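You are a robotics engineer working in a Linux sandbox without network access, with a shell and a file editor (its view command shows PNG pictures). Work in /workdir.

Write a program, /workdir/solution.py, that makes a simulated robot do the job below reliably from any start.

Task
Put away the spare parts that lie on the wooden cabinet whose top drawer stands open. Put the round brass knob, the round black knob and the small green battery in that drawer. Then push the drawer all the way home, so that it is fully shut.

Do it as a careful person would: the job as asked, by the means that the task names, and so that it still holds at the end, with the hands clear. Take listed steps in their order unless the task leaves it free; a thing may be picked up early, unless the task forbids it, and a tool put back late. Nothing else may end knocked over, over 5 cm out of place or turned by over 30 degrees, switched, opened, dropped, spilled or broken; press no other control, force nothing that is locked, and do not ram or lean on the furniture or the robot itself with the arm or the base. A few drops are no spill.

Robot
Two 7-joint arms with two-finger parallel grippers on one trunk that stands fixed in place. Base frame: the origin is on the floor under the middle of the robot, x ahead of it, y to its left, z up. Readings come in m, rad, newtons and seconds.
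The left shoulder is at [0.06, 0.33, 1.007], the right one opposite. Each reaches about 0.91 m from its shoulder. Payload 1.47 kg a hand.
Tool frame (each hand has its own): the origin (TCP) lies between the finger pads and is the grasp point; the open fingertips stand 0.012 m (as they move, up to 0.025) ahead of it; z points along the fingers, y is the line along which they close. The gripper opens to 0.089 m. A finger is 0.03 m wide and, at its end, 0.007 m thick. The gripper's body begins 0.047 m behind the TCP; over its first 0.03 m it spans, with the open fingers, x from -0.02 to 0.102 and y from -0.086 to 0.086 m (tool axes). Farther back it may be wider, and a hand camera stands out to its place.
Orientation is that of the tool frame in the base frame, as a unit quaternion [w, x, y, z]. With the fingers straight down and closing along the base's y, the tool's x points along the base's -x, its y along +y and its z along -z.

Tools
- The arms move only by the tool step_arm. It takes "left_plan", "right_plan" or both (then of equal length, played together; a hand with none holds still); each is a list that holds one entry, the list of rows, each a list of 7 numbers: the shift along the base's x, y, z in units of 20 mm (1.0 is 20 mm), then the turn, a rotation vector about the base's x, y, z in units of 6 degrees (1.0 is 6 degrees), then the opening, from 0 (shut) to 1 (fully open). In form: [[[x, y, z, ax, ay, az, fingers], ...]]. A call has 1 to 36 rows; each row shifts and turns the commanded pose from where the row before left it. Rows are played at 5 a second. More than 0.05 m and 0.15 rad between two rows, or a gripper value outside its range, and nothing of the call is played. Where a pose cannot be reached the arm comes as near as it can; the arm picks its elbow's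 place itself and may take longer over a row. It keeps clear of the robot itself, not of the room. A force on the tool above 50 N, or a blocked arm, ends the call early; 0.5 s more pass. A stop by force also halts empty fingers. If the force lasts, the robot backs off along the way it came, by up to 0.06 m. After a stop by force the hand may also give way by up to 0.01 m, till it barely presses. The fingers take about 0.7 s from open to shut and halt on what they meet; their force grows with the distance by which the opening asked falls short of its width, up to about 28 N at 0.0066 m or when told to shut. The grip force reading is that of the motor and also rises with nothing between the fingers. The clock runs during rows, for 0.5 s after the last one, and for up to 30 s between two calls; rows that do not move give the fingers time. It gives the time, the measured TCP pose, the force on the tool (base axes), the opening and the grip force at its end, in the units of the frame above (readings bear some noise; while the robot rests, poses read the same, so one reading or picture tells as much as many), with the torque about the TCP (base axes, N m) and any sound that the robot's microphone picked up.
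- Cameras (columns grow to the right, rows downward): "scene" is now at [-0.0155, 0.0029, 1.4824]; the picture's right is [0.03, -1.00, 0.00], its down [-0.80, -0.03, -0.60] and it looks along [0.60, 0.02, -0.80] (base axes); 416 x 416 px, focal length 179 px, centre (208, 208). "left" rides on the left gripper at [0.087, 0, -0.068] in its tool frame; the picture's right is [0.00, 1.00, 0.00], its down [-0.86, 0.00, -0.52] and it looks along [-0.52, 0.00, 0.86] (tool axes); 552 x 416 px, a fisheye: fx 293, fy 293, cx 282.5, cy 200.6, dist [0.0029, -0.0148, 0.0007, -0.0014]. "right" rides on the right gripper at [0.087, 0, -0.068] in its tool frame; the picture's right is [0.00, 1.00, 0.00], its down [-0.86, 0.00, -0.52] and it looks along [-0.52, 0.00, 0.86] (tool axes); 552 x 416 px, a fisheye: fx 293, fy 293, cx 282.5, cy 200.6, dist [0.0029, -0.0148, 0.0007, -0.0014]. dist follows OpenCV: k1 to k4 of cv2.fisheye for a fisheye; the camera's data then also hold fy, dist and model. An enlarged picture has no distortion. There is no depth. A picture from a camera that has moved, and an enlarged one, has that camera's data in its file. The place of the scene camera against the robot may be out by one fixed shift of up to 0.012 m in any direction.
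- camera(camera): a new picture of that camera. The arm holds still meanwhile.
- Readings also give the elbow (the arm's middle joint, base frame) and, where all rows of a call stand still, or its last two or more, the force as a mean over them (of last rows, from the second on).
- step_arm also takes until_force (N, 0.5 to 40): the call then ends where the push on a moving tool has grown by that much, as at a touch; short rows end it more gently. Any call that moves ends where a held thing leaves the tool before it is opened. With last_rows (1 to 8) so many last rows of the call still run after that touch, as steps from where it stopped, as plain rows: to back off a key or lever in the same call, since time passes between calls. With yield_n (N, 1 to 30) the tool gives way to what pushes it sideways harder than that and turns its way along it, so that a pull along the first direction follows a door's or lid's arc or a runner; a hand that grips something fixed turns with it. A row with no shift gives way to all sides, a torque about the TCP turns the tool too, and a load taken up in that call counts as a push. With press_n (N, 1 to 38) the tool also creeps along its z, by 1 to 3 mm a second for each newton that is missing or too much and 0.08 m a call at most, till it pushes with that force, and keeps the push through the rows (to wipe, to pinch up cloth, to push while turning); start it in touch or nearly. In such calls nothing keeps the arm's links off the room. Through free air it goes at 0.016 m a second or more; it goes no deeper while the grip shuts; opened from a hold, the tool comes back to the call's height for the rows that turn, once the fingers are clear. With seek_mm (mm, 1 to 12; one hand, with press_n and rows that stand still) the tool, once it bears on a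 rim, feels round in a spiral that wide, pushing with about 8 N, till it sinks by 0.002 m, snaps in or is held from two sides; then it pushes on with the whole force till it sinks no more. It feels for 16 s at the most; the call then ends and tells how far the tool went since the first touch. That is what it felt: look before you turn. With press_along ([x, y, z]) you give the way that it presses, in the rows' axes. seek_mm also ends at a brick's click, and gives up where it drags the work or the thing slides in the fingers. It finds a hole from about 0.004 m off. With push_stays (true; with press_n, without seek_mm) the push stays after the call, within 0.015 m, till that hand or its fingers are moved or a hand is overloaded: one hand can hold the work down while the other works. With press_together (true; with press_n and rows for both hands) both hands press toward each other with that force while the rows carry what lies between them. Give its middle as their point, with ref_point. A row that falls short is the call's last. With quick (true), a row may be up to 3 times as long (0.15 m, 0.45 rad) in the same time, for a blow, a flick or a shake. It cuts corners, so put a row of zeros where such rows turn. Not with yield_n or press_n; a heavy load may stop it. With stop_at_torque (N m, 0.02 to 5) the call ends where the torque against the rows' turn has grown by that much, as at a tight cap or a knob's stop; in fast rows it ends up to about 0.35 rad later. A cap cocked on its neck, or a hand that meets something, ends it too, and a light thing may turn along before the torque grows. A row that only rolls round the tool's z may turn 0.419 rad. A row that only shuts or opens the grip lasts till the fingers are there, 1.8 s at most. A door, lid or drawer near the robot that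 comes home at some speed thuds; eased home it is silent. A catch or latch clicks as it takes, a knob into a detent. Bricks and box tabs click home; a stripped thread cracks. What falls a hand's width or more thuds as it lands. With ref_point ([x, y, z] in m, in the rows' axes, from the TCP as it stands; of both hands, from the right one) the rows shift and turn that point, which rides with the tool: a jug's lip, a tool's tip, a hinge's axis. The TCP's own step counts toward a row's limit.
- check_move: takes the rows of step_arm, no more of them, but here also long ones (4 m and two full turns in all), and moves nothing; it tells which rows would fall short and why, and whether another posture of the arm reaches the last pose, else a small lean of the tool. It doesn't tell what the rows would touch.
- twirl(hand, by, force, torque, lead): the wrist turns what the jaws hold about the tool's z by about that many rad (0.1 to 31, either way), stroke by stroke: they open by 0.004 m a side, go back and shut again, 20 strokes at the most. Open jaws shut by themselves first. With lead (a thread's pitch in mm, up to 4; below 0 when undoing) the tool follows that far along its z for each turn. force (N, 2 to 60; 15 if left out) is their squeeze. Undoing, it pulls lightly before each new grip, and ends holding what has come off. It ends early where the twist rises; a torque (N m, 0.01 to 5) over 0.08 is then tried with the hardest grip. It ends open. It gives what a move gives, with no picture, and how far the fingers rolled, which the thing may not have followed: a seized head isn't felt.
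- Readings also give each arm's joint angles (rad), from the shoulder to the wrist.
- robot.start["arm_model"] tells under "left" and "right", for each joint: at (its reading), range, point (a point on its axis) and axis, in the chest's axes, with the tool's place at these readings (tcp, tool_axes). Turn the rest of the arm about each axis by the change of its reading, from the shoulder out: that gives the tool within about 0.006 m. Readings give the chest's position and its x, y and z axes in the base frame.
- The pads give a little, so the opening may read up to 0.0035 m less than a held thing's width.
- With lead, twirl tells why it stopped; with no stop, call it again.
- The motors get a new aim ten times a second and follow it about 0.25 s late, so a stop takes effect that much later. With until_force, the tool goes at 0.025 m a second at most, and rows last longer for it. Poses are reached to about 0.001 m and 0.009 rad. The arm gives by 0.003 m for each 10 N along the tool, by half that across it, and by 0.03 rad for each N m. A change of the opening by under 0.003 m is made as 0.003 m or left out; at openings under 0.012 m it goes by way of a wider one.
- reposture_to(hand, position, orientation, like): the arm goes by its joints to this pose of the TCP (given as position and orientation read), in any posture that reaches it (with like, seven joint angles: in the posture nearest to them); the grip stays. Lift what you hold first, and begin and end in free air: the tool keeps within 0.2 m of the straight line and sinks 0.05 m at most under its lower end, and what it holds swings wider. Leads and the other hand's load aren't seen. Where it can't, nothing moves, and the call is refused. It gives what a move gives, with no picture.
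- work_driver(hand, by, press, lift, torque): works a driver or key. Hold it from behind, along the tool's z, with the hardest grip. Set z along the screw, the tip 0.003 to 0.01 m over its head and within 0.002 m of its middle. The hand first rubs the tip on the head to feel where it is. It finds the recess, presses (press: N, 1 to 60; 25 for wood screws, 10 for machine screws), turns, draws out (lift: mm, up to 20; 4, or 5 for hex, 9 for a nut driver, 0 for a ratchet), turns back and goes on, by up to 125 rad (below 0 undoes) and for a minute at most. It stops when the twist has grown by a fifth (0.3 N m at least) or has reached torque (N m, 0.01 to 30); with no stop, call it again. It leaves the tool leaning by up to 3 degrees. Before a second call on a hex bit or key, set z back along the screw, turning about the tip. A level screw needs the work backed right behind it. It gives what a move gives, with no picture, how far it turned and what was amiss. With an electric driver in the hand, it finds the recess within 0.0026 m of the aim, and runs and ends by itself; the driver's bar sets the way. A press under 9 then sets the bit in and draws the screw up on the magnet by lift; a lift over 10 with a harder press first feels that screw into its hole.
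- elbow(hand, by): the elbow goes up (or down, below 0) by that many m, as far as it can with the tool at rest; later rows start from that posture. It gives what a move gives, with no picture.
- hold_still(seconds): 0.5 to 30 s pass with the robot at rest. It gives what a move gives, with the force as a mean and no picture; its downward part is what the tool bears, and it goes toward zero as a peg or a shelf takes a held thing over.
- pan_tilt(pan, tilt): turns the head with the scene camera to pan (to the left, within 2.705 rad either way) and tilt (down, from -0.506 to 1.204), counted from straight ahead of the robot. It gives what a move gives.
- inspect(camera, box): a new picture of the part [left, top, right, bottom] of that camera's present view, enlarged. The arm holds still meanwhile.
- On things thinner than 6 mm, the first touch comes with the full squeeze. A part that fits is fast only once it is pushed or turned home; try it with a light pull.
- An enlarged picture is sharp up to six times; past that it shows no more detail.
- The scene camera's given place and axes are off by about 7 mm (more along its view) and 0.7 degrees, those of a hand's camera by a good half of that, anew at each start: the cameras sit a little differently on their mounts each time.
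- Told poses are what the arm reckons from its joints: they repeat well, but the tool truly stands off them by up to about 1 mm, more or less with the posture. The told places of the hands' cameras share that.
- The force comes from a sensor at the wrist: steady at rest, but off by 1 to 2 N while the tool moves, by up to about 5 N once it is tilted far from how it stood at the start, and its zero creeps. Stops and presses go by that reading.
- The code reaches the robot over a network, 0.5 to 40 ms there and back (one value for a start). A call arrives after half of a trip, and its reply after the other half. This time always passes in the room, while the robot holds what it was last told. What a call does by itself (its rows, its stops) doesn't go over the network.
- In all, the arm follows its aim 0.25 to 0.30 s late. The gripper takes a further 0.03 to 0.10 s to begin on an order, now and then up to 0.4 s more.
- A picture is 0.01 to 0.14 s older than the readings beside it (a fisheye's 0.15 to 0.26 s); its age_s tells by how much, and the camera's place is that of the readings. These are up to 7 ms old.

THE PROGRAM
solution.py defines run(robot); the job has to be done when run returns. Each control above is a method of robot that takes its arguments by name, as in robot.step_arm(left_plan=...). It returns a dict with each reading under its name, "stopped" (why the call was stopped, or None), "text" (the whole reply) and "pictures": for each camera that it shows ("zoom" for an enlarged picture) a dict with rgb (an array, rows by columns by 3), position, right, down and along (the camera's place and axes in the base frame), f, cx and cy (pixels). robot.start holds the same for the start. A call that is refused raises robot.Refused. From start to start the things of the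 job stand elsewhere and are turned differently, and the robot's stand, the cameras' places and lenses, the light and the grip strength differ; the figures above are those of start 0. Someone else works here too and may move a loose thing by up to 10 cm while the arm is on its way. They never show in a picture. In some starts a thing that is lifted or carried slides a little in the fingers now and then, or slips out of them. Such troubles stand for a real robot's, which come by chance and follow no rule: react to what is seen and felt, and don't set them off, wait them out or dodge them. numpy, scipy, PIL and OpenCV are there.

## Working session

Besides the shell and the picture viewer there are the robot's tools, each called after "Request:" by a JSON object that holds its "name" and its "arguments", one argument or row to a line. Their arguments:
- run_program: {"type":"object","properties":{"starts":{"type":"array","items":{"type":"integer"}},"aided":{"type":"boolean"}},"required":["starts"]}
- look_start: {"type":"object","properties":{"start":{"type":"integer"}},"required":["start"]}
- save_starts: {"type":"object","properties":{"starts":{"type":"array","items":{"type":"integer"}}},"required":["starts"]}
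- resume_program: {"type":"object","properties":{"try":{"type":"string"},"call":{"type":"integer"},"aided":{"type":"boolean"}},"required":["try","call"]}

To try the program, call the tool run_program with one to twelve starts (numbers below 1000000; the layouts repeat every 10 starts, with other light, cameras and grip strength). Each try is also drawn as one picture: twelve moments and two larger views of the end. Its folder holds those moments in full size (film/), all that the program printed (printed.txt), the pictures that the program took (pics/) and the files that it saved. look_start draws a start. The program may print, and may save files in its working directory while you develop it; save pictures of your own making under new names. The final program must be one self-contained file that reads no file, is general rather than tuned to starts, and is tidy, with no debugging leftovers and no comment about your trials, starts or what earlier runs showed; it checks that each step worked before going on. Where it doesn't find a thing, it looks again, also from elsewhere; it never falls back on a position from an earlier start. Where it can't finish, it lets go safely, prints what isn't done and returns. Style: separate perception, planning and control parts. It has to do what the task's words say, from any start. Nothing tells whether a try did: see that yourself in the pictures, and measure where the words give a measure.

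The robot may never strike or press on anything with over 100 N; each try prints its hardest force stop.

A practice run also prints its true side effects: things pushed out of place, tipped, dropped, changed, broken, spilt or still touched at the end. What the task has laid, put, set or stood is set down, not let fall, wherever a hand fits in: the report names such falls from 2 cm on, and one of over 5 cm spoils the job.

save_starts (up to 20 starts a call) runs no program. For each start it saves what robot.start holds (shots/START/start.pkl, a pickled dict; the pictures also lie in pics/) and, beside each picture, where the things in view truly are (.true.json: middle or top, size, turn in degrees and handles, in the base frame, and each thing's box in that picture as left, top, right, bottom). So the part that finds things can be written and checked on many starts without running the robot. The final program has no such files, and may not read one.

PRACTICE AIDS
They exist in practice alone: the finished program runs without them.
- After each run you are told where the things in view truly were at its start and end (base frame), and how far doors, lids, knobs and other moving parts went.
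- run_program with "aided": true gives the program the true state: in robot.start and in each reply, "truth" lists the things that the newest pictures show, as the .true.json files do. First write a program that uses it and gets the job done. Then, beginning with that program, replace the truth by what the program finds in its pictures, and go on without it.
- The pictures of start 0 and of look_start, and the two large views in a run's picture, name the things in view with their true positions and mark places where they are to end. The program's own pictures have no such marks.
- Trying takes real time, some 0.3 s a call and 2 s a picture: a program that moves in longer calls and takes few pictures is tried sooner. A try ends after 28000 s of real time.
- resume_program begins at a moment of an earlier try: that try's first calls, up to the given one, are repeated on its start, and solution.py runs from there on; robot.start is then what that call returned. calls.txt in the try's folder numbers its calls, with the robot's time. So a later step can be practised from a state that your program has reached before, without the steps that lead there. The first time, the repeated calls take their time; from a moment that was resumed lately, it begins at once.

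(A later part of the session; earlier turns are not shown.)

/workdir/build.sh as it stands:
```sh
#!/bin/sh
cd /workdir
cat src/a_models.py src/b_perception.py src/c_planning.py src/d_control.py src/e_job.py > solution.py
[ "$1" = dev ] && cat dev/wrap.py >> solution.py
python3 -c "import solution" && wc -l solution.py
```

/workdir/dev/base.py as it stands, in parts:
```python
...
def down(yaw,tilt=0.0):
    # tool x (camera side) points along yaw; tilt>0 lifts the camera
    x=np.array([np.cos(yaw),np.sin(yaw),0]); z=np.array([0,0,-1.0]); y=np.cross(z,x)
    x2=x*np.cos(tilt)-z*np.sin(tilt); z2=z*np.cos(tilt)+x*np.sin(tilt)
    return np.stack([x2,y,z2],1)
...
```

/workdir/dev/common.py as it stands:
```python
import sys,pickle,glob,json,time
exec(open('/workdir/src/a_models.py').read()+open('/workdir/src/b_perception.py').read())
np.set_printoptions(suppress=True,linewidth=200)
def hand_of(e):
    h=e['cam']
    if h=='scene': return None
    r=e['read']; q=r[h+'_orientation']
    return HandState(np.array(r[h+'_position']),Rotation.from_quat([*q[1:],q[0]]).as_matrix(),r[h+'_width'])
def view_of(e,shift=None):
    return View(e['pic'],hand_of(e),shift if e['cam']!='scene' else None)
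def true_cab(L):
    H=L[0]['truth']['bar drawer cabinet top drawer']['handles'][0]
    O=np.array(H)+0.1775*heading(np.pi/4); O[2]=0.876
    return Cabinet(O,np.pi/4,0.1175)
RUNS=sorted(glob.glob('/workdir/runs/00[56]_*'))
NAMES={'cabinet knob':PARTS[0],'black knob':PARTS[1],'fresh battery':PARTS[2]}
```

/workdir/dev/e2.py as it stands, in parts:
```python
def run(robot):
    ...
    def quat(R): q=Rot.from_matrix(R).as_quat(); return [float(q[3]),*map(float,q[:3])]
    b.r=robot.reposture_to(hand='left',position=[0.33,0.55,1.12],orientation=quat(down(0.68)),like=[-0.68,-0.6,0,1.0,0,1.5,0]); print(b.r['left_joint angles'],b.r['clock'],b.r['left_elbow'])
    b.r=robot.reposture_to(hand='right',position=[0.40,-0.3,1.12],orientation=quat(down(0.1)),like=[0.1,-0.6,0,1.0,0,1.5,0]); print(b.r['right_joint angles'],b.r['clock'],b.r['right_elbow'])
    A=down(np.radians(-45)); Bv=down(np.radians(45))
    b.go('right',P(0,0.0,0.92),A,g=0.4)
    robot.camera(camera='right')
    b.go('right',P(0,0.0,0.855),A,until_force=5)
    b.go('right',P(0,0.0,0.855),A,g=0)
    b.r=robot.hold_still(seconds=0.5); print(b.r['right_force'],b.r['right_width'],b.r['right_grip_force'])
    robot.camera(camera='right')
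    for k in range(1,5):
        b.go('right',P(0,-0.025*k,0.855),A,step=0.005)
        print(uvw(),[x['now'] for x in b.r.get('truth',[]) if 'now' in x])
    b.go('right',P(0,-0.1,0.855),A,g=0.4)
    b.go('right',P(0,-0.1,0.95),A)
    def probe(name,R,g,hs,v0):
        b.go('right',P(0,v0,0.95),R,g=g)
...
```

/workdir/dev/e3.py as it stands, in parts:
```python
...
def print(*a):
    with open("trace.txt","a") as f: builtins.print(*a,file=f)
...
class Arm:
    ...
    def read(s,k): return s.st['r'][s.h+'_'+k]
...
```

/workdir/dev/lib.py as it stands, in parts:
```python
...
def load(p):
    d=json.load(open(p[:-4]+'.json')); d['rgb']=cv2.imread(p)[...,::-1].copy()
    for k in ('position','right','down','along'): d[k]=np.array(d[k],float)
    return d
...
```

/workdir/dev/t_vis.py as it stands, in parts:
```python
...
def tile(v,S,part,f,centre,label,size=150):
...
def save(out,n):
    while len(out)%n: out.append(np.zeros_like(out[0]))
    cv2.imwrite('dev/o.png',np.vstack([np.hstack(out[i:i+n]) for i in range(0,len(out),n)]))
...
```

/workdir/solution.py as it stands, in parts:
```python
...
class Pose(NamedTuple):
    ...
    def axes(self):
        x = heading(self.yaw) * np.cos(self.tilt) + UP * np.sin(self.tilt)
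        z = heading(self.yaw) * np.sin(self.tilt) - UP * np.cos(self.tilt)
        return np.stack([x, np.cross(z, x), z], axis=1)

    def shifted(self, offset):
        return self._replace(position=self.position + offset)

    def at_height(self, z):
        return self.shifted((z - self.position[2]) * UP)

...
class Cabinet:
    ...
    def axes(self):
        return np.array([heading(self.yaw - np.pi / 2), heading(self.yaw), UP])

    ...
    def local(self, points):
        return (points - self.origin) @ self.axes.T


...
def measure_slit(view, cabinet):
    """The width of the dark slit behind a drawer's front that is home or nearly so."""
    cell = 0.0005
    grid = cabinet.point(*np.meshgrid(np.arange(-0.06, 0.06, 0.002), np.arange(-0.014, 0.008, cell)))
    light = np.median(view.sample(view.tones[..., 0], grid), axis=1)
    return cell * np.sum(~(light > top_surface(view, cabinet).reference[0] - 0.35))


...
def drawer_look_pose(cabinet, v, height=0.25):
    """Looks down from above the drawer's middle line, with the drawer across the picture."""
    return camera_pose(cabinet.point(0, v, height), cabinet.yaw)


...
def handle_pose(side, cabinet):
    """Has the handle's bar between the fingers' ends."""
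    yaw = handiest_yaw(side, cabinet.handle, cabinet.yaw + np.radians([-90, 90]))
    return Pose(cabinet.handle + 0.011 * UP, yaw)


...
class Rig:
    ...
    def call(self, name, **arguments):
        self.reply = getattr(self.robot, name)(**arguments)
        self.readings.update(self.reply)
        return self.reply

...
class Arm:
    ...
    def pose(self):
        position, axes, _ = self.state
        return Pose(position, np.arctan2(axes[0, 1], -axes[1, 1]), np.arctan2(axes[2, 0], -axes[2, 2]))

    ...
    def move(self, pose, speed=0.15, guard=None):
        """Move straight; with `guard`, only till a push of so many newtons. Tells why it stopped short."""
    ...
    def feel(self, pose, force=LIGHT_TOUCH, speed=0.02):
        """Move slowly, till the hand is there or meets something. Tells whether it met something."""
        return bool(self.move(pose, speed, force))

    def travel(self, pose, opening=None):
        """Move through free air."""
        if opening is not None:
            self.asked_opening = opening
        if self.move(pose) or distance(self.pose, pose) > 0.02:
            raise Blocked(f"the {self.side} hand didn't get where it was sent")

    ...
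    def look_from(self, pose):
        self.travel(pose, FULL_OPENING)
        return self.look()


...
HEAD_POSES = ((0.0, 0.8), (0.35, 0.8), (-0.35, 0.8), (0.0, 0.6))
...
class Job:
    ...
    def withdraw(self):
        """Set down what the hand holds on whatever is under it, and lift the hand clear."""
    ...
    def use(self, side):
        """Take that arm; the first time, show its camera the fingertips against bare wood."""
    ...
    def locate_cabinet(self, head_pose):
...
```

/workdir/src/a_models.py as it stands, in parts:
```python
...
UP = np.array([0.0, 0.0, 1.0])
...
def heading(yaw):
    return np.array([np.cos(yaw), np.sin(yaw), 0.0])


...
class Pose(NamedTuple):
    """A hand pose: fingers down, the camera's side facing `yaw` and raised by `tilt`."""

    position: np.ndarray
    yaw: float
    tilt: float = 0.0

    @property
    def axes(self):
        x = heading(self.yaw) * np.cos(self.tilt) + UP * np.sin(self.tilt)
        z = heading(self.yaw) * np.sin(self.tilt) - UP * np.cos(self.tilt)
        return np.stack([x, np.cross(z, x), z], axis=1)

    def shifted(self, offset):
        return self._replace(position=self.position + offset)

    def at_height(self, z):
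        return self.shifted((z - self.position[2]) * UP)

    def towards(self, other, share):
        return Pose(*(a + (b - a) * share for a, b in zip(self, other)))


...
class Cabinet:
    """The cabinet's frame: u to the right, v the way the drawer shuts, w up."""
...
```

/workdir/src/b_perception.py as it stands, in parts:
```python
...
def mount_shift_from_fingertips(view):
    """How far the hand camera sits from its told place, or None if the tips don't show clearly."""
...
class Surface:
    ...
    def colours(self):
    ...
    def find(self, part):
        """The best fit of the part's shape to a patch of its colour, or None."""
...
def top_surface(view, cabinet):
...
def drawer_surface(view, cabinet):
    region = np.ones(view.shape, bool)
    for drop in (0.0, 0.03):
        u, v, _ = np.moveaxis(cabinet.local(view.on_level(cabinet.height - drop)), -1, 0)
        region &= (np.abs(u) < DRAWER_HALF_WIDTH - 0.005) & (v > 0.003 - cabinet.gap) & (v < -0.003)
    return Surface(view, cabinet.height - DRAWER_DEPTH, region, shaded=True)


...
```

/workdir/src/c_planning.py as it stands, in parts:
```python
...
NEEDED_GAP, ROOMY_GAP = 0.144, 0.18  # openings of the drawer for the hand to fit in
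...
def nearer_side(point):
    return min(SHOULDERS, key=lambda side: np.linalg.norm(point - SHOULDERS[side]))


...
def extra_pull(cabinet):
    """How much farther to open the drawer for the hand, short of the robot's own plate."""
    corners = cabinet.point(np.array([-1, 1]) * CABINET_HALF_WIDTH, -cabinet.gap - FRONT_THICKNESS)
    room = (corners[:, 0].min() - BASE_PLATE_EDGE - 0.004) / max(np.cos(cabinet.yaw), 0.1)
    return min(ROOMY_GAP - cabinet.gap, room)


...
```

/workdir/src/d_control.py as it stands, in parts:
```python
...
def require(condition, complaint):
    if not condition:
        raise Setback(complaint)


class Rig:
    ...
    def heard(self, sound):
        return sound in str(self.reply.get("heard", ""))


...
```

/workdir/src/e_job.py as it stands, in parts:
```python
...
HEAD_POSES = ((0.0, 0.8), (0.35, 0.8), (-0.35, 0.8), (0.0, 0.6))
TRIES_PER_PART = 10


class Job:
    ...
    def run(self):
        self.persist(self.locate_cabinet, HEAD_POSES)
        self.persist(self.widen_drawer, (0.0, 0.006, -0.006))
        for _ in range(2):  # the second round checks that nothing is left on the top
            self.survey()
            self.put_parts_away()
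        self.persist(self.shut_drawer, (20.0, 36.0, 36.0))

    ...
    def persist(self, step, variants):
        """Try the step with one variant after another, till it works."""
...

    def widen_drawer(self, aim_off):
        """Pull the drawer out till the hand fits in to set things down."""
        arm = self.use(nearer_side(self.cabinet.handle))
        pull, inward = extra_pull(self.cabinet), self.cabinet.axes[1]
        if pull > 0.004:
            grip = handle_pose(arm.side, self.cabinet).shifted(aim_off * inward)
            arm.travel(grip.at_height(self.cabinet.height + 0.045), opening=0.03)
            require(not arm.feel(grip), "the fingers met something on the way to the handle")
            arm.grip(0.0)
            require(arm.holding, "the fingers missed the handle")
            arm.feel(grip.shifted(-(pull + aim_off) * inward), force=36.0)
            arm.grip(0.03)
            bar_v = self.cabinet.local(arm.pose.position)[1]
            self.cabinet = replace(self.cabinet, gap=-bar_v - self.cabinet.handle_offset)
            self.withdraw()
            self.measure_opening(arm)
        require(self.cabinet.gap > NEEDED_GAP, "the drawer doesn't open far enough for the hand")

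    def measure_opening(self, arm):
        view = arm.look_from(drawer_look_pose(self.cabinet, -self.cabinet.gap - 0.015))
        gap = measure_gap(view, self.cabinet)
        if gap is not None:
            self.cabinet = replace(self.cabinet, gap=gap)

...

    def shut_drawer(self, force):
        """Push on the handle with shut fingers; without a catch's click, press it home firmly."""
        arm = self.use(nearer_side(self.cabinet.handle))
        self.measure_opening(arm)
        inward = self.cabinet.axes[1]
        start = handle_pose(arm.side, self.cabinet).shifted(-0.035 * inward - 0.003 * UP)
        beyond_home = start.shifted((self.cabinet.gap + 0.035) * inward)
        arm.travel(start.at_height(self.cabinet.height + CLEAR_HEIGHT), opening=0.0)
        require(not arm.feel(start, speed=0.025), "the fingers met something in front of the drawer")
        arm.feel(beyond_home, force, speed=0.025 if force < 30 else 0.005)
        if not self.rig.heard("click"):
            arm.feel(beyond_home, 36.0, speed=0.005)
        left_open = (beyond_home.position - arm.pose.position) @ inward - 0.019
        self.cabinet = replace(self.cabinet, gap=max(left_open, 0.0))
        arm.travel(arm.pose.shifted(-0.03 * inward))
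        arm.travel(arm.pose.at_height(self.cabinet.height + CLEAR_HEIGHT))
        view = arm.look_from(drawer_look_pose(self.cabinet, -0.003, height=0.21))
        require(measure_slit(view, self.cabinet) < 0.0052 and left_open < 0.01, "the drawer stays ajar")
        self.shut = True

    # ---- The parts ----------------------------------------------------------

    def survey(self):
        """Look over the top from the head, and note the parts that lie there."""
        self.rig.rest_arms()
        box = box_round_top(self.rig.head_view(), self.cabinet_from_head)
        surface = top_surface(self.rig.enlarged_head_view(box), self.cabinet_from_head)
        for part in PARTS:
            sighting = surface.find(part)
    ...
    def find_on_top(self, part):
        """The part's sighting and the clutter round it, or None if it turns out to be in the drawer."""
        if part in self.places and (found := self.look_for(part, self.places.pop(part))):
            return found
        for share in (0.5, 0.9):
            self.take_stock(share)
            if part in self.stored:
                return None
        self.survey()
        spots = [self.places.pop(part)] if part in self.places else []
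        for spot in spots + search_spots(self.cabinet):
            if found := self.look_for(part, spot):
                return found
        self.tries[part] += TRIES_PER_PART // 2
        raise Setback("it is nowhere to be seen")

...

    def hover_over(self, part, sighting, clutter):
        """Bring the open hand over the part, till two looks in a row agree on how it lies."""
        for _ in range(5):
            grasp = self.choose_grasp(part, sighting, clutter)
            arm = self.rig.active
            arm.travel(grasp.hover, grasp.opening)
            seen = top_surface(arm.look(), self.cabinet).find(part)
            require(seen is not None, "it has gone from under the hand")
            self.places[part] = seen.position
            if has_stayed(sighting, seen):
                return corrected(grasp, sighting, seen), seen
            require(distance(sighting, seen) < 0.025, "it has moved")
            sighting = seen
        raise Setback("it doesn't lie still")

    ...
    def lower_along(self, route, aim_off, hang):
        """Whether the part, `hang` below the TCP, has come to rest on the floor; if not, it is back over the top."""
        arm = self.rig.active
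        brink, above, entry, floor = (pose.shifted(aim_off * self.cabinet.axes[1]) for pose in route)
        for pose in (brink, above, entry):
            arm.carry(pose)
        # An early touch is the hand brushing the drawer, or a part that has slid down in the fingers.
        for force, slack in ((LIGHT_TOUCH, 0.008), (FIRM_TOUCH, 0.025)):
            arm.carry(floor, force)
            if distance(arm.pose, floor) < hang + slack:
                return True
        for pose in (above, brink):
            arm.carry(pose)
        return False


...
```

```bash
cd /workdir && for d in runs/009_*; do echo "== $d"; grep -A12 "> shut_drawer" $d/trace.txt | grep -E "g20|g36|picture" | sed -E 's/ q \[[^]]*\]//; s/stopped in row ([0-9]+).*as much as/stop\1/' | cut -c1-150; done
```

```text
== runs/009_start1
   picture 22 right cabin[0.556, -0.128, 0.748] fresh[0.377, 0.055, 0.74] black[0.5, -0.069, 0.748]
   214.4 step_ r n36 g20.0 P([0.4828, -0.0385, 0.8551] y-45 t-0) w 0.0 F [-1.6, -0.8, 1.1] stop36 click
   picture 23 right cabin[0.683, -0.001, 0.748] fresh[0.505, 0.183, 0.74] black[0.627, 0.058, 0.748]
== runs/009_start10
   picture 23 right cabin[0.431, -0.056, 0.748] fresh[0.326, 0.047, 0.74] black[0.492, -0.118, 0.748]
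   205.0 step_ r n36 g20.0 P([0.4463, -0.0737, 0.8547] y-45 t-0) w 0.0 F [-1.2, -0.6, 0.9] stop35 click
   picture 24 right cabin[0.543, 0.056, 0.748] fresh[0.441, 0.161, 0.74] black[0.604, -0.006, 0.748]
== runs/009_start13
   picture 29 right cabin[0.552, -0.064, 0.745] fresh[0.423, 0.075, 0.74] black[0.563, 0.041, 0.748]
   228.3 step_ r n36 g20.0 P([0.5513, -0.0375, 0.8571] y-45 t0) w 0.0 F [-0.1, -0.9, 0.0] stop36 click
   picture 30 right cabin[0.685, 0.068, 0.745] fresh[0.561, 0.213, 0.74] black[0.701, 0.179, 0.748]
== runs/009_start2
   picture 29 right cabin[0.537, -0.108, 0.748] fresh[0.394, 0.035, 0.74] black[0.457, -0.026, 0.748]
   218.0 step_ r n36 g20.0 P([0.4812, -0.0378, 0.8548] y-45 t-0) w 0.0 F [-0.8, -0.7, 0.4] stop36 click
   picture 30 right cabin[0.664, 0.019, 0.748] fresh[0.522, 0.164, 0.74] black[0.584, 0.1, 0.748]
== runs/009_start4
   picture 24 right cabin[0.539, -0.111, 0.748] fresh[0.395, 0.034, 0.74] black[0.455, -0.027, 0.748]
   198.4 step_ r n36 g20.0 P([0.481, -0.037, 0.8563] y-45 t0) w 0.0 F [-2.3, -2.5, 1.8] stop36 click
   picture 25 right cabin[0.68, 0.03, 0.745] fresh[0.529, 0.167, 0.74] black[0.596, 0.114, 0.745]
== runs/009_start5
   picture 23 right cabin[0.556, -0.125, 0.748] fresh[0.418, 0.012, 0.74] black[0.478, -0.047, 0.748]
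   217.1 step_ r n36 g20.0 P([0.4814, -0.0385, 0.8556] y-45 t-0) w 0.0 F [-0.8, -0.7, -0.1] stop36 click
   picture 24 right cabin[0.695, 0.013, 0.745] fresh[0.552, 0.145, 0.74] black[0.616, 0.091, 0.745]
== runs/009_start6
   picture 23 right cabin[0.469, -0.101, 0.748] fresh[0.326, 0.048, 0.74] black[0.407, -0.036, 0.748]
   193.6 step_ r n36 g20.0 P([0.4472, -0.0744, 0.855] y-46 t-0) w 0.0 F [-0.9, -0.5, 0.2] stop36 click
   picture 24 right cabin[0.597, 0.026, 0.745] fresh[0.446, 0.167, 0.74] black[0.534, 0.092, 0.745]
== runs/009_start7
   picture 22 right cabin[0.538, -0.108, 0.748] fresh[0.354, 0.075, 0.74] black[0.436, -0.007, 0.748]
   210.1 step_ r n36 g20.0 P([0.4807, -0.0368, 0.8568] y-45 t0) w 0.0 F [-3.7, -2.5, 2.5] stop36 click
   picture 23 right cabin[0.678, 0.034, 0.745] fresh[0.487, 0.208, 0.74] black[0.577, 0.134, 0.745]
== runs/009_start8
   picture 23 right cabin[0.56, -0.057, 0.745] fresh[0.393, 0.11, 0.74] black[0.495, 0.007, 0.748]
   207.0 step_ r n36 g20.0 P([0.5166, -0.0019, 0.8567] y-45 t-0) w 0.0 F [-1.1, -1.0, 0.9] stop36 click
   picture 24 right cabin[0.69, 0.074, 0.745] fresh[0.524, 0.241, 0.74] black[0.624, 0.135, 0.748]
== runs/009_start9
   picture 26 right cabin[0.472, -0.183, 0.745] fresh[0.396, -0.036, 0.74] black[0.459, -0.098, 0.748]
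   214.7 step_ r n36 g20.0 P([0.4829, -0.109, 0.8559] y-45 t-0) w 0.0 F [-0.6, -1.1, 0.6] stop36 click
   picture 27 right cabin[0.603, -0.05, 0.745] fresh[0.529, 0.096, 0.74] black[0.598, 0.041, 0.745]
```

View /workdir/runs/009_start6/film.png

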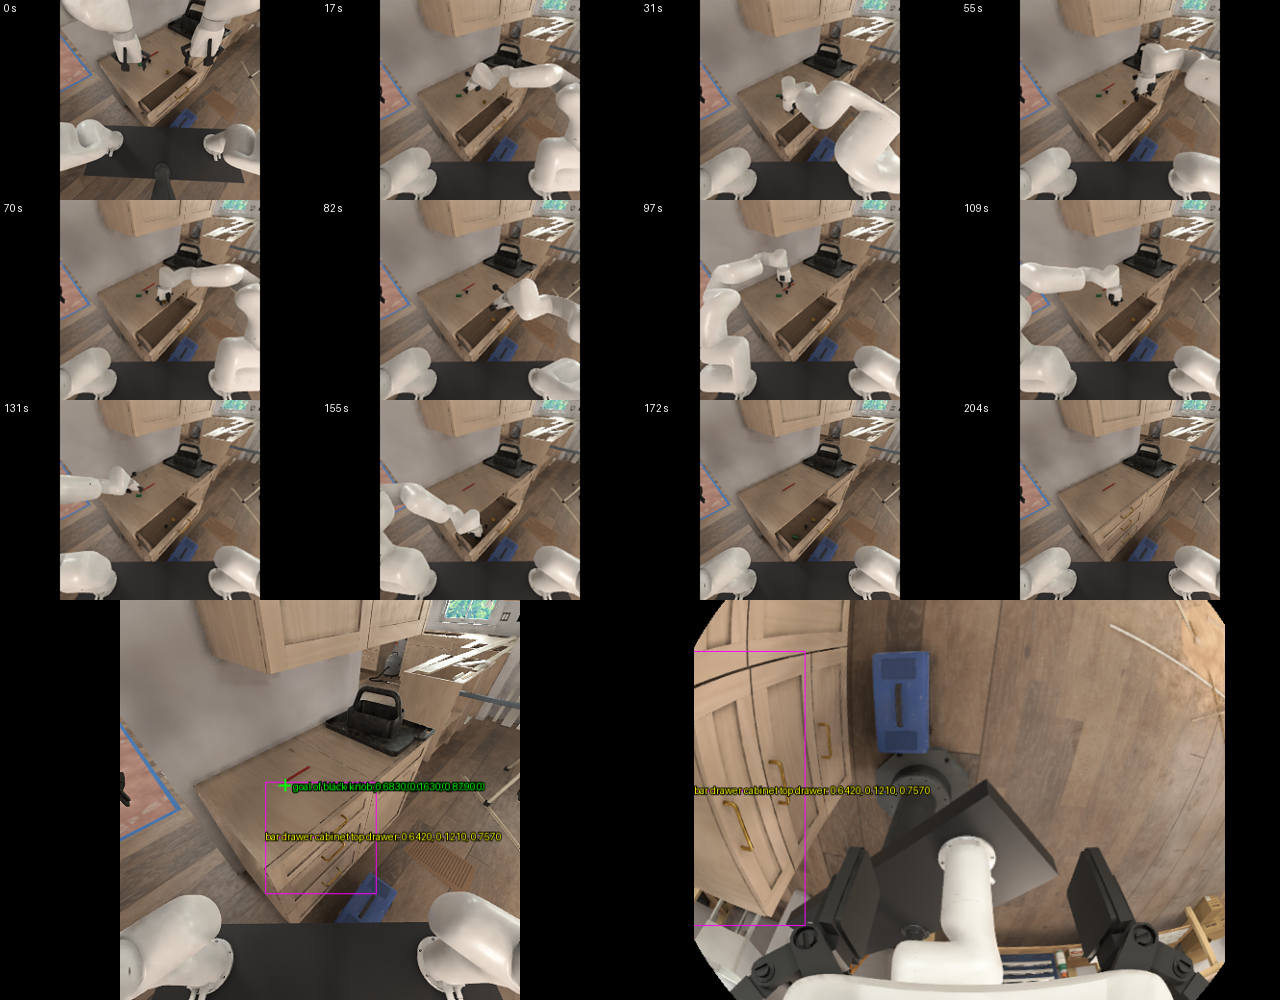

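```bash
cd /workdir && for s in 4 7; do tail -16 runs/009_start$s/calls.txt | tr '\n' ';'; echo; done; ./build.sh && cat >> solution.py <<'E'

def run(robot):
    job = Job(robot)
    job.locate_cabinet(HEAD_POSES[0])
    c = job.cabinet
    print(c)
    arm = job.use("right")
    inward = c.axes[1]
    def truth():
        r = job.rig.call("camera", camera="scene")
        return [(t["name"][:5], t["centre"][2]) for t in r["truth"] if "knob" in t["name"]]
    grip = handle_pose(arm.side, c)
    arm.travel(grip.at_height(c.height + 0.045), opening=0.03)
    arm.feel(grip)
    arm.grip(0.0)
    def rep(s): print(round(-c.local(arm.pose.position)[1] - c.handle_offset, 4), job.rig.readings["right_force"], job.rig.readings["right_width"], (s or "")[:60], job.rig.reply.get("heard"), truth())
    rep(arm.move(grip.shifted((c.gap - 0.025) * inward), 0.025, 20.0))
    for k in (0.015, 0.008, 0.003, -0.002, -0.008):
        s = arm.move(grip.shifted((c.gap - k) * inward), 0.005, 20.0); h = job.rig.reply.get("heard"); print(h)
        rep(s)
        if s: break
    arm.grip(0.03)
    job.withdraw()
    view = arm.look_from(drawer_look_pose(c, -0.003, height=0.21))
    print(measure_slit(view, c))
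E
```

```text
104 176.2 s reposture_to;105 176.2 s camera;106 176.2 s inspect;107 180.4 s step_arm;108 181.4 s hold_still;109 181.4 s camera;110 184.8 s step_arm;111 189.4 s step_arm;112 198.4 s step_arm;113 199.4 s step_arm;114 201.6 s step_arm;115 205.5 s step_arm;116 206.5 s hold_still;117 206.5 s camera;118 208.2 s step_arm;119 209.9 s reposture_to;
101 188.2 s reposture_to;102 188.2 s camera;103 188.2 s inspect;104 192.3 s step_arm;105 193.3 s hold_still;106 193.3 s camera;107 196.5 s step_arm;108 201.1 s step_arm;109 210.1 s step_arm;110 210.8 s step_arm;111 212.9 s step_arm;112 216.1 s step_arm;113 217.1 s hold_still;114 217.1 s camera;115 218.7 s step_arm;116 221.1 s reposture_to;
1274 solution.py
```

Request:
{"name": "resume_program", "arguments": {
  "try": "009_start4",
  "call": 105,
  "aided": true
}}

```text
start 4: the program ran to its end; ended at 241 s after 38 calls; force stops 0; side effects: none; picture: runs/010_start4/film.png
truly, at the start (base frame, m): cabinet knob middle [0.639, -0.001, 0.892], turned 143.0 degrees; bar drawer cabinet top drawer middle [0.592, 0.072, 0.757], slid to 0.12 (shut 0.0, open 0.44); fresh battery middle [0.631, 0.122, 0.884], turned -113.0 degrees; black knob middle [0.576, 0.085, 0.892], turned 78.0 degrees
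truly, at the end (base frame, m): cabinet knob middle [0.666, 0.017, 0.748], turned 152.0 degrees; bar drawer cabinet top drawer middle [0.677, 0.157, 0.757], slid to -0.0 (shut 0.0, open 0.44); fresh battery middle [0.522, 0.161, 0.74], turned 160.0 degrees; black knob middle [0.582, 0.1, 0.748], turned 62.0 degrees; flat pencil middle [0.832, 0.116, 0.879], turned 135.0 degrees
truly, parts that move: bar drawer cabinet top drawer slides from 0 (shut) to 440 (open) mm: 120 at the start, -0 to 181.2 on the way, -0 at the end; bar drawer cabinet middle drawer slides from 0 (shut) to 440 (open) mm: 0 at the start, 0 to 0 on the way, 0 at the end
Cabinet(origin=array([0.5315802 , 0.01410722, 0.87612487]), yaw=np.float64(0.7882280054518936), gap=np.float64(0.18217215147115265), handle_offset=np.float64(0.053999999999999965))
0.026 [1.3, -4.4, 0.0] 0.0096  None [('cabin', 0.748), ('black', 0.748)]
None
0.013 [8.8, -1.9, -3.0] 0.0099  None [('cabin', 0.748), ('black', 0.748)]
None
0.007 [13.8, 0.2, -6.6] 0.0099  None [('cabin', 0.748), ('black', 0.748)]
None
0.0027 [15.8, 0.3, -9.7] 0.0099  None [('cabin', 0.748), ('black', 0.748)]
click
0.0007 [9.6, -4.6, -8.0] 0.0099  click [('cabin', 0.748), ('black', 0.748)]
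None
-0.0004 [-4.5, -16.7, -1.7] 0.0099  None [('cabin', 0.748), ('black', 0.748)]
0.002
```

Request:
{"name": "resume_program", "arguments": {
  "try": "009_start7",
  "call": 102,
  "aided": true
}}

```text
start 7: the program ran to its end; ended at 250 s after 37 calls; force stops 0; side effects: none; picture: runs/011_start7/film.png
truly, at the start (base frame, m): cabinet knob middle [0.685, 0.011, 0.892], turned 117.0 degrees; bar drawer cabinet top drawer middle [0.592, 0.072, 0.757], slid to 0.12 (shut 0.0, open 0.44); fresh battery middle [0.712, 0.484, 0.884], turned -108.0 degrees; black knob middle [0.716, 0.285, 0.892], turned 67.0 degrees; flat pencil middle [0.823, 0.342, 0.879], turned 135.0 degrees
truly, at the end (base frame, m): cabinet knob middle [0.664, 0.019, 0.748], turned 128.0 degrees; bar drawer cabinet top drawer middle [0.677, 0.157, 0.757], slid to 0.0 (shut 0.0, open 0.44); fresh battery middle [0.481, 0.202, 0.74], turned 160.0 degrees; black knob middle [0.563, 0.12, 0.748], turned 47.0 degrees
truly, parts that move: bar drawer cabinet top drawer slides from 0 (shut) to 440 (open) mm: 120 at the start, 0 to 179.8 on the way, 0 at the end; bar drawer cabinet middle drawer slides from 0 (shut) to 440 (open) mm: 0 at the start, 0 to 0 on the way, 0 at the end
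Cabinet(origin=array([0.53150648, 0.0156326 , 0.87602487]), yaw=np.float64(0.789552060608624), gap=np.float64(0.18195484354577768), handle_offset=np.float64(0.052999999999999936))
0.0227 [-0.9, 0.1, 0.2] 0.0096  None [('cabin', 0.748), ('black', 0.748)]
None
0.0141 [5.1, 3.8, 0.2] 0.0096  None [('cabin', 0.748), ('black', 0.748)]
None
0.0057 [11.7, 7.0, -3.7] 0.0099  None [('cabin', 0.748), ('black', 0.748)]
None
0.0039 [8.9, 4.2, -1.6] 0.0099  None [('cabin', 0.748), ('black', 0.748)]
click
0.0023 [3.0, -2.2, 0.2] 0.0099  click [('cabin', 0.748), ('black', 0.748)]
None
0.0018 [-0.1, -0.3, 0.4] 0.0096 stopped in row 10 (right hand): the force on the tool change None [('cabin', 0.748), ('black', 0.748)]
0.0025
```

```bash
cd /workdir && python3 - <<'E'
s=open('src/e_job.py').read()
a=s.index('    def widen_drawer'); b=s.index('    def measure_opening')
s=s[:a]+'''    def take_handle(self, arm, aim_off):
        """Grip the handle's bar from above; gives the pose in which the hand has it."""
        grip = handle_pose(arm.side, self.cabinet)
        aim = grip.shifted(aim_off * self.cabinet.inward)
        arm.travel(aim.at_height(self.cabinet.height + 0.045), HANDLE_OPENING)
        require(not arm.feel(aim), "the fingers met something on the way to the handle")
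        arm.grip(0.0)
        require(arm.holding, "the fingers missed the handle")
        return grip

    def leave_handle(self, arm):
        arm.grip(HANDLE_OPENING)
        bar_v = self.cabinet.local(arm.pose.position)[1]
        self.cabinet = replace(self.cabinet, gap=-bar_v - self.cabinet.handle_offset)
        self.withdraw()

    def widen_drawer(self, aim_off):
        """Pull the drawer out till the hand fits in to set things down."""
        arm, pull = self.use(nearer_side(self.cabinet.handle)), extra_pull(self.cabinet)
        if pull > 0.004:
            grip = self.take_handle(arm, aim_off)
            arm.feel(grip.shifted(-pull * self.cabinet.inward), DRAWER_FORCE)
            self.leave_handle(arm)
            self.measure_opening(arm)
        require(self.cabinet.gap > NEEDED_GAP, "the drawer doesn't open far enough for the hand")

'''+s[b:]
a=s.index('    def shut_drawer'); b=s.index('    # ---- The parts')
s=s[:a]+'''    def shut_drawer(self, aim_off):
        """Push the drawer home by its handle, holding on so that it can't snap in and jolt the parts."""
        arm, inward = self.use(nearer_side(self.cabinet.handle)), self.cabinet.inward
        self.measure_opening(arm)
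        home = self.take_handle(arm, aim_off).shifted(self.cabinet.gap * inward)
        if self.cabinet.gap > LAST_STRETCH:
            arm.feel(home.shifted(-LAST_STRETCH * inward), DRAWER_FORCE, speed=0.025)
        for force in (DRAWER_FORCE / 2, DRAWER_FORCE):
            arm.feel(home.shifted(0.012 * inward), force, speed=0.006)
            if self.rig.heard("click"):
                break
        self.leave_handle(arm)
        view = arm.look_from(drawer_look_pose(self.cabinet, -0.003, height=0.21))
        require(self.cabinet.gap < 0.008 and measure_slit(view, self.cabinet) < 0.0052, "the drawer stays ajar")
        self.shut = True

'''+s[b:]
s=s.replace('''TRIES_PER_PART = 10
''','''HANDLE_AIMS = (0.0, 0.006, -0.006)
HANDLE_OPENING = 0.03
DRAWER_FORCE = 36.0  # the most that a drawer or its catch should need
LAST_STRETCH = 0.03  # the drawer goes this last part of its way slowly
TRIES_PER_PART = 10
''')
s=s.replace('self.persist(self.widen_drawer, (0.0, 0.006, -0.006))','self.persist(self.widen_drawer, HANDLE_AIMS)')
s=s.replace('self.persist(self.shut_drawer, (20.0, 36.0, 36.0))','self.persist(self.shut_drawer, HANDLE_AIMS)')
s=s.replace('aim_off * self.cabinet.axes[1]','aim_off * self.cabinet.inward')
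open('src/e_job.py','w').write(s)
s=open('src/a_models.py').read()
s=s.replace('''    @property
    def height(self):
''','''    @property
    def inward(self):
        return heading(self.yaw)

    @property
    def height(self):
''')
open('src/a_models.py','w').write(s)
E
./build.sh dev; cat dev/t_vis.py; cat dev/t_parts.py
```

```text
1339 solution.py
exec(open('dev/common.py').read())
def shifts(L):
    sh={h:[] for h in ('left','right')}
    for e in L:
        if e['cam']!='scene' and e['tag'].split()[0] in ('look','pre','edge'):
            s=mount_shift_from_fingertips(view_of(e))
            if s is not None: sh[e['cam']].append(s)
    return {h:np.median(s,axis=0) if s else None for h,s in sh.items()}
def tile(v,S,part,f,centre,label,size=150):
    c=v.project(np.array(centre)); r=int(0.035*v.pixels_per_metre(np.array(centre))); k=size/(2*r)
    M=np.float32([[k,0,-k*(c[0]-r)],[0,k,-k*(c[1]-r)]])
    rgb=v.picture['rgb'][...,::-1].astype(np.float32); rgb=np.clip(255*(rgb/np.exp(S.reference[0])*0.6)**0.7,0,255).astype(np.uint8)
    im=cv2.warpAffine(rgb,M,(size,size),flags=cv2.INTER_CUBIC)
    m=cv2.warpAffine(S.colours[part.colour].astype(np.uint8)*255,M,(size,size),flags=cv2.INTER_NEAREST); m=np.dstack([m//2]*3)
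    if f is not None:
        T=Rotation.from_rotvec(f.yaw*UP).as_matrix()
        for p in f.stance.pieces:
            o=v.project(f.position+p@T.T)@M[:,:2].T+M[:,2]; cv2.polylines(m,[cv2.convexHull(o.astype(np.int32))],True,(0,255,0),1)
        cv2.putText(m,f"st{part.stances.index(f.stance)} q{f.quality:.2f}",(2,12),0,0.4,(0,255,255),1)
    cv2.putText(im,label,(2,12),0,0.4,(0,255,255),1)
    return np.vstack([im,m])
def save(out,n):
    while len(out)%n: out.append(np.zeros_like(out[0]))
    cv2.imwrite('dev/o.png',np.vstack([np.hstack(out[i:i+n]) for i in range(0,len(out),n)]))
if __name__=='__main__':
    out=[]
    for run in RUNS:
        L=pickle.load(open(run+'/log.pkl','rb')); T=true_cab(L); sh=shifts(L)
        for i,e in enumerate(L):
            k=e['tag'].split()[0]
            if k in sys.argv[2].split(',') and sys.argv[1] in e['tag']:
                name=e['tag'].split(' ',1)[1]; tr=e['truth'][name]; part=NAMES[name]
                v=view_of(e,sh[e['cam']]); S=top_surface(v,T); f=S.find(part)
                out.append(tile(v,S,part,f,tr['centre'] if f is None else f.position+0.015*UP,f"{run[-1]} {i} {k}"))
    save(out,10)
exec(open('dev/common.py').read())
for run in RUNS:
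    L=pickle.load(open(run+'/log.pkl','rb')); T=true_cab(L)
    sh={h:[] for h in ('left','right')}
    for e in L:
        if e['cam']!='scene' and e['tag'].split()[0] in ('look','pre','edge'):
            s=mount_shift_from_fingertips(view_of(e))
            if s is not None: sh[e['cam']].append(s)
    sh={h:np.median(s,axis=0) if s else None for h,s in sh.items()}
    print(run[-10:])
    for i,e in enumerate(L):
        k=e['tag'].split()[0]
        if k in ('look','pre','at'):
            name=e['tag'].split(' ',1)[1]; tr=e['truth'][name]; part=NAMES[name]; out=[]
            for shift in (None,sh[e['cam']]):
                t=time.time(); v=view_of(e,shift); f=top_surface(v,T).find(part); t=time.time()-t
                if f is None: out.append('None'); continue
                d=f.position-np.array(tr['centre']); d[2]=0
                x=heading(np.arctan2(v.hand.axes[0,1],-v.hand.axes[1,1])); y=np.cross(UP,x)
                out.append(f"{1000*d@x:5.1f} {1000*d@y:5.1f} st{part.stances.index(f.stance)} q{f.quality:.2f} yaw{np.degrees(f.yaw):5.0f}")
            print(f"  {i:2d} {e['cam'][0]} {e['tag']:20s}",' | '.join(out),f"true z {tr['centre'][2]:.3f} yaw {tr.get('yaw')} t{t:.1f}")
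```

```bash
cd /workdir && grep -n "def take_handle\|def shut_drawer\|def leave_handle" src/e_job.py && cat > dev/t_black.py <<'E'
exec(open('dev/t_vis.py').read().split("if __name__")[0])
def cases(pattern,name):
    for run in sorted(glob.glob(pattern)):
        try: L=pickle.load(open(run+'/log.pkl','rb'))
        except FileNotFoundError: continue
        sh={h:[] for h in ('left','right')}
        for i,e in enumerate(L):
            if e['cam']=='scene': continue
            if e['read'][e['cam']+'_width']>0.05:
                s=mount_shift_from_fingertips(view_of(e))
                if s is not None: sh[e['cam']].append(s)
            if e['tag'].split(' ')[0] in('look_for','hover_over') and NAMES[name].name in e['tag'] and name in e['truth']:
                yield run,i,e,view_of(e,np.median(sh[e['cam']],axis=0) if sh[e['cam']] else None),Cabinet(**e['cab'])
if __name__=='__main__':
    out=[]; name=sys.argv[2]; part=NAMES[name]
    for run,i,e,v,C in cases('runs/'+sys.argv[1]+'_*',name):
        tr=e['truth'][name]; S=top_surface(v,C); f=S.find(part)
        if f is None: print(run,i,'None'); continue
        d=(f.position-tr['centre'])[:2]
        print(run[5:],i,e['tag'][:5],'st',part.stances.index(f.stance),f'q{f.quality:.2f}',(1000*d).round(1),tr['centre'][2])
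        out.append(tile(v,S,part,f,f.position+0.015*UP,f"{run.split('start')[1]} {i} {e['tag'][:4]}",110))
    save(out[:30],10)
E
python3 dev/t_black.py '00[79]' 'black knob'
```

```text
114:    def take_handle(self, arm, aim_off):
124:    def leave_handle(self, arm):
157:    def shut_drawer(self, aim_off):
007_start0 14 look_ st 1 q0.89 [-0.9  0. ] 0.892
007_start0 15 hover st 2 q0.89 [-3.7  2.7] 0.892
007_start0 16 hover st 0 q0.85 [-1.1 -0.2] 0.892
007_start0 17 hover st 0 q0.88 [-0.7  0.6] 0.892
runs/007_start3 7 None
007_start3 8 look_ st 0 q0.85 [-2.7 -0.4] 0.892
runs/007_start3 9 None
007_start3 10 look_ st 0 q0.90 [-2.8  2.4] 0.892
007_start3 11 hover st 0 q0.88 [-4.2  2.7] 0.892
009_start1 7 look_ st 0 q0.73 [-1.6  1.5] 0.892
009_start1 8 look_ st 0 q0.94 [-0.9  1.6] 0.892
009_start1 9 hover st 0 q0.95 [-1.6  2.5] 0.892
009_start10 13 look_ st 0 q0.93 [-1.4  0.6] 0.892
009_start10 14 hover st 0 q0.90 [-1.8  0.2] 0.892
009_start13 7 look_ st 2 q0.54 [ 246.8 -176.5] 0.892
009_start13 8 look_ st 1 q0.93 [0.3 0.8] 0.892
009_start13 9 hover st 0 q0.92 [ 1.2 -0.3] 0.892
009_start13 10 hover st 0 q0.93 [ 0.7 -0.2] 0.892
009_start2 16 look_ st 0 q0.89 [-1.2  1.6] 0.892
runs/009_start2 17 None
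runs/009_start2 18 None
009_start2 23 look_ st 0 q0.88 [-0.1  1.4] 0.892
009_start2 24 hover st 0 q0.94 [-1.5  0.7] 0.892
009_start4 14 look_ st 0 q0.92 [-1.1  1.5] 0.892
009_start4 15 hover st 0 q0.94 [-1.3  1.3] 0.892
009_start5 11 look_ st 0 q0.90 [-0.5 -0.7] 0.892
009_start5 12 hover st 0 q0.90 [-1.7 -1.5] 0.892
009_start6 11 look_ st 1 q0.94 [1.5 1.4] 0.892
009_start6 12 look_ st 1 q0.92 [-0.9  1. ] 0.892
009_start6 13 hover st 0 q0.85 [0.2 0.5] 0.892
009_start6 14 hover st 0 q0.86 [0.6 0.4] 0.892
009_start7 12 look_ st 0 q0.92 [-1.   0.7] 0.892
009_start7 13 hover st 0 q0.94 [-0.6  0.5] 0.892
009_start8 17 look_ st 0 q0.93 [-0.5  0.3] 0.892
009_start8 18 hover st 0 q0.91 [-0.8 -1.4] 0.892
runs/009_start9 14 None
009_start9 15 look_ st 0 q0.83 [-2.8  0.4] 0.892
009_start9 16 look_ st 0 q0.91 [-0.8 -0.3] 0.892
009_start9 17 hover st 0 q0.89 [ 0.3 -0.2] 0.892
```

View /workdir/dev/o.png

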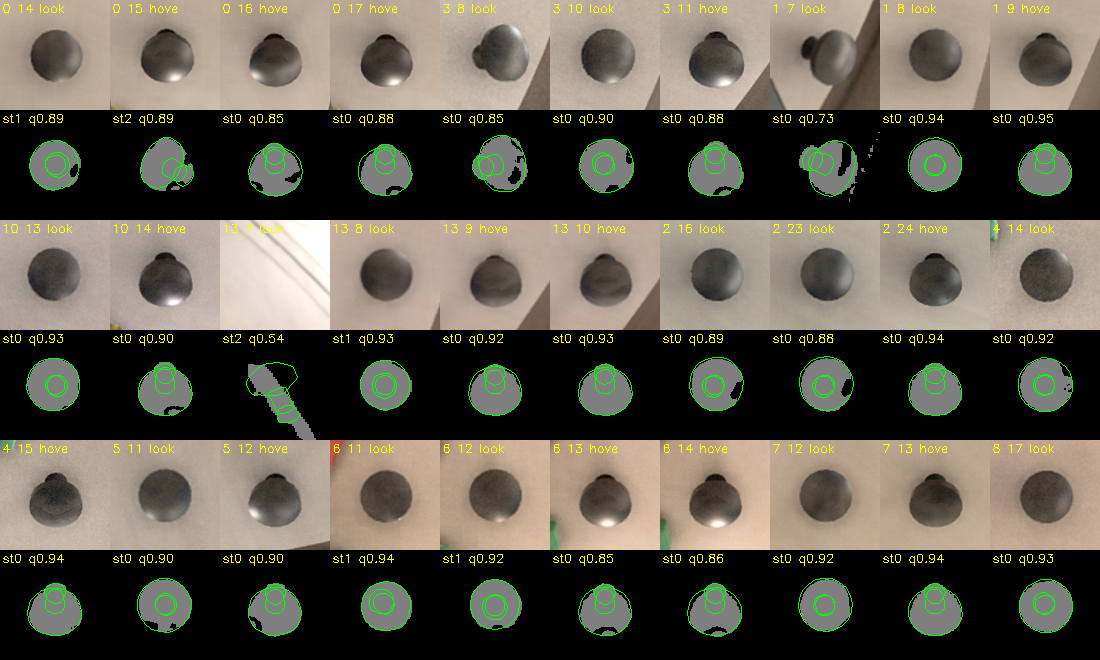

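```bash
cd /workdir && cat > dev/t_pic.py <<'E'
exec(open('dev/t_black.py').read().split("if __name__")[0])
out=[]
for a in sys.argv[1:]:
    run,i=a.split(':'); e=pickle.load(open(f'runs/{run}/log.pkl','rb'))[int(i)]
    v=view_of(e); C=Cabinet(**e['cab']); S=drawer_surface(v,C) if 'stock' in e['tag'] else top_surface(v,C)
    im=v.picture['rgb'][...,::-1].copy(); m=(im*0.35).astype(np.uint8); m[S.region]=im[S.region]*0.6
    for k,c in dict(green=(0,255,0),brass=(0,255,255),black=(255,80,0),other=(0,0,255)).items(): m[S.colours[k]]=c
    o=np.hstack([im,m]); out.append(cv2.resize(o,(1104,416)) if o.shape[1]!=1104 else o)
cv2.imwrite('dev/o.png',np.vstack(out))
E
python3 dev/t_pic.py 009_start13:7
```

```text
Traceback (most recent call last):
  File "/workdir/dev/t_pic.py", line 1, in <module>
    exec(open('dev/t_black.py').read().split("if __name__")[0])
    ~~~~^^^^^^^^^^^^^^^^^^^^^^^^^^^^^^^^^^^^^^^^^^^^^^^^^^^^^^^
  File "<string>", line 1
    exec(open('dev/t_vis.py').read().split("
                                           ^
SyntaxError: unterminated string literal (detected at line 1)
```

View /workdir/dev/o.png

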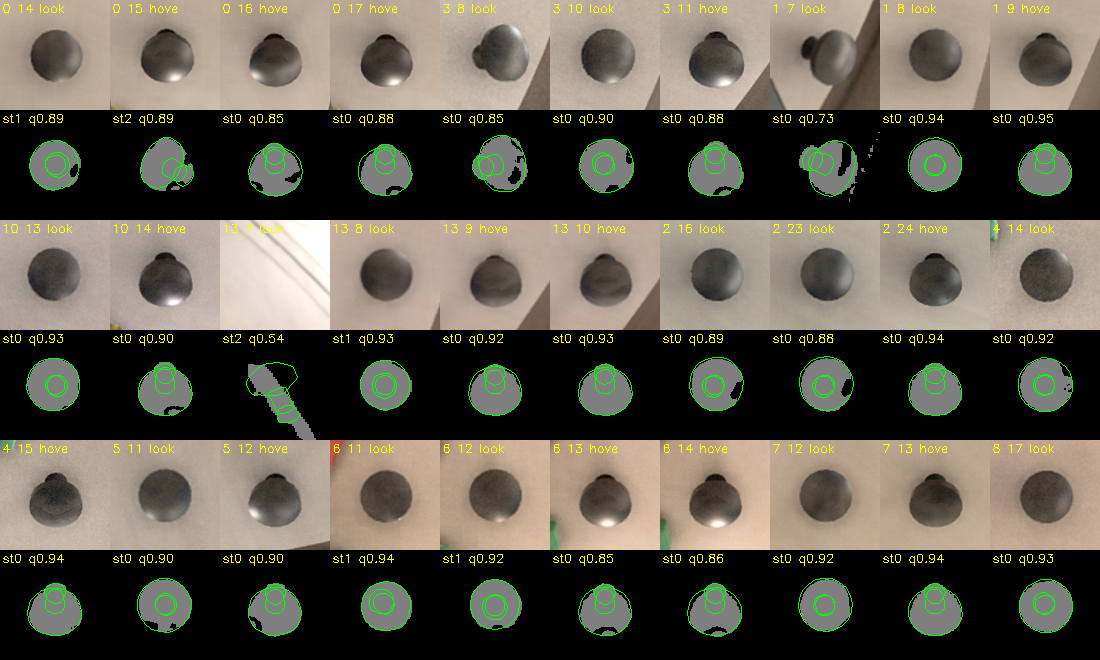

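```bash
cd /workdir && sed -i '1s/.*/exec(open("dev\/common.py").read())/' dev/t_pic.py && python3 dev/t_pic.py 009_start13:7
```

```text
(no output)
```

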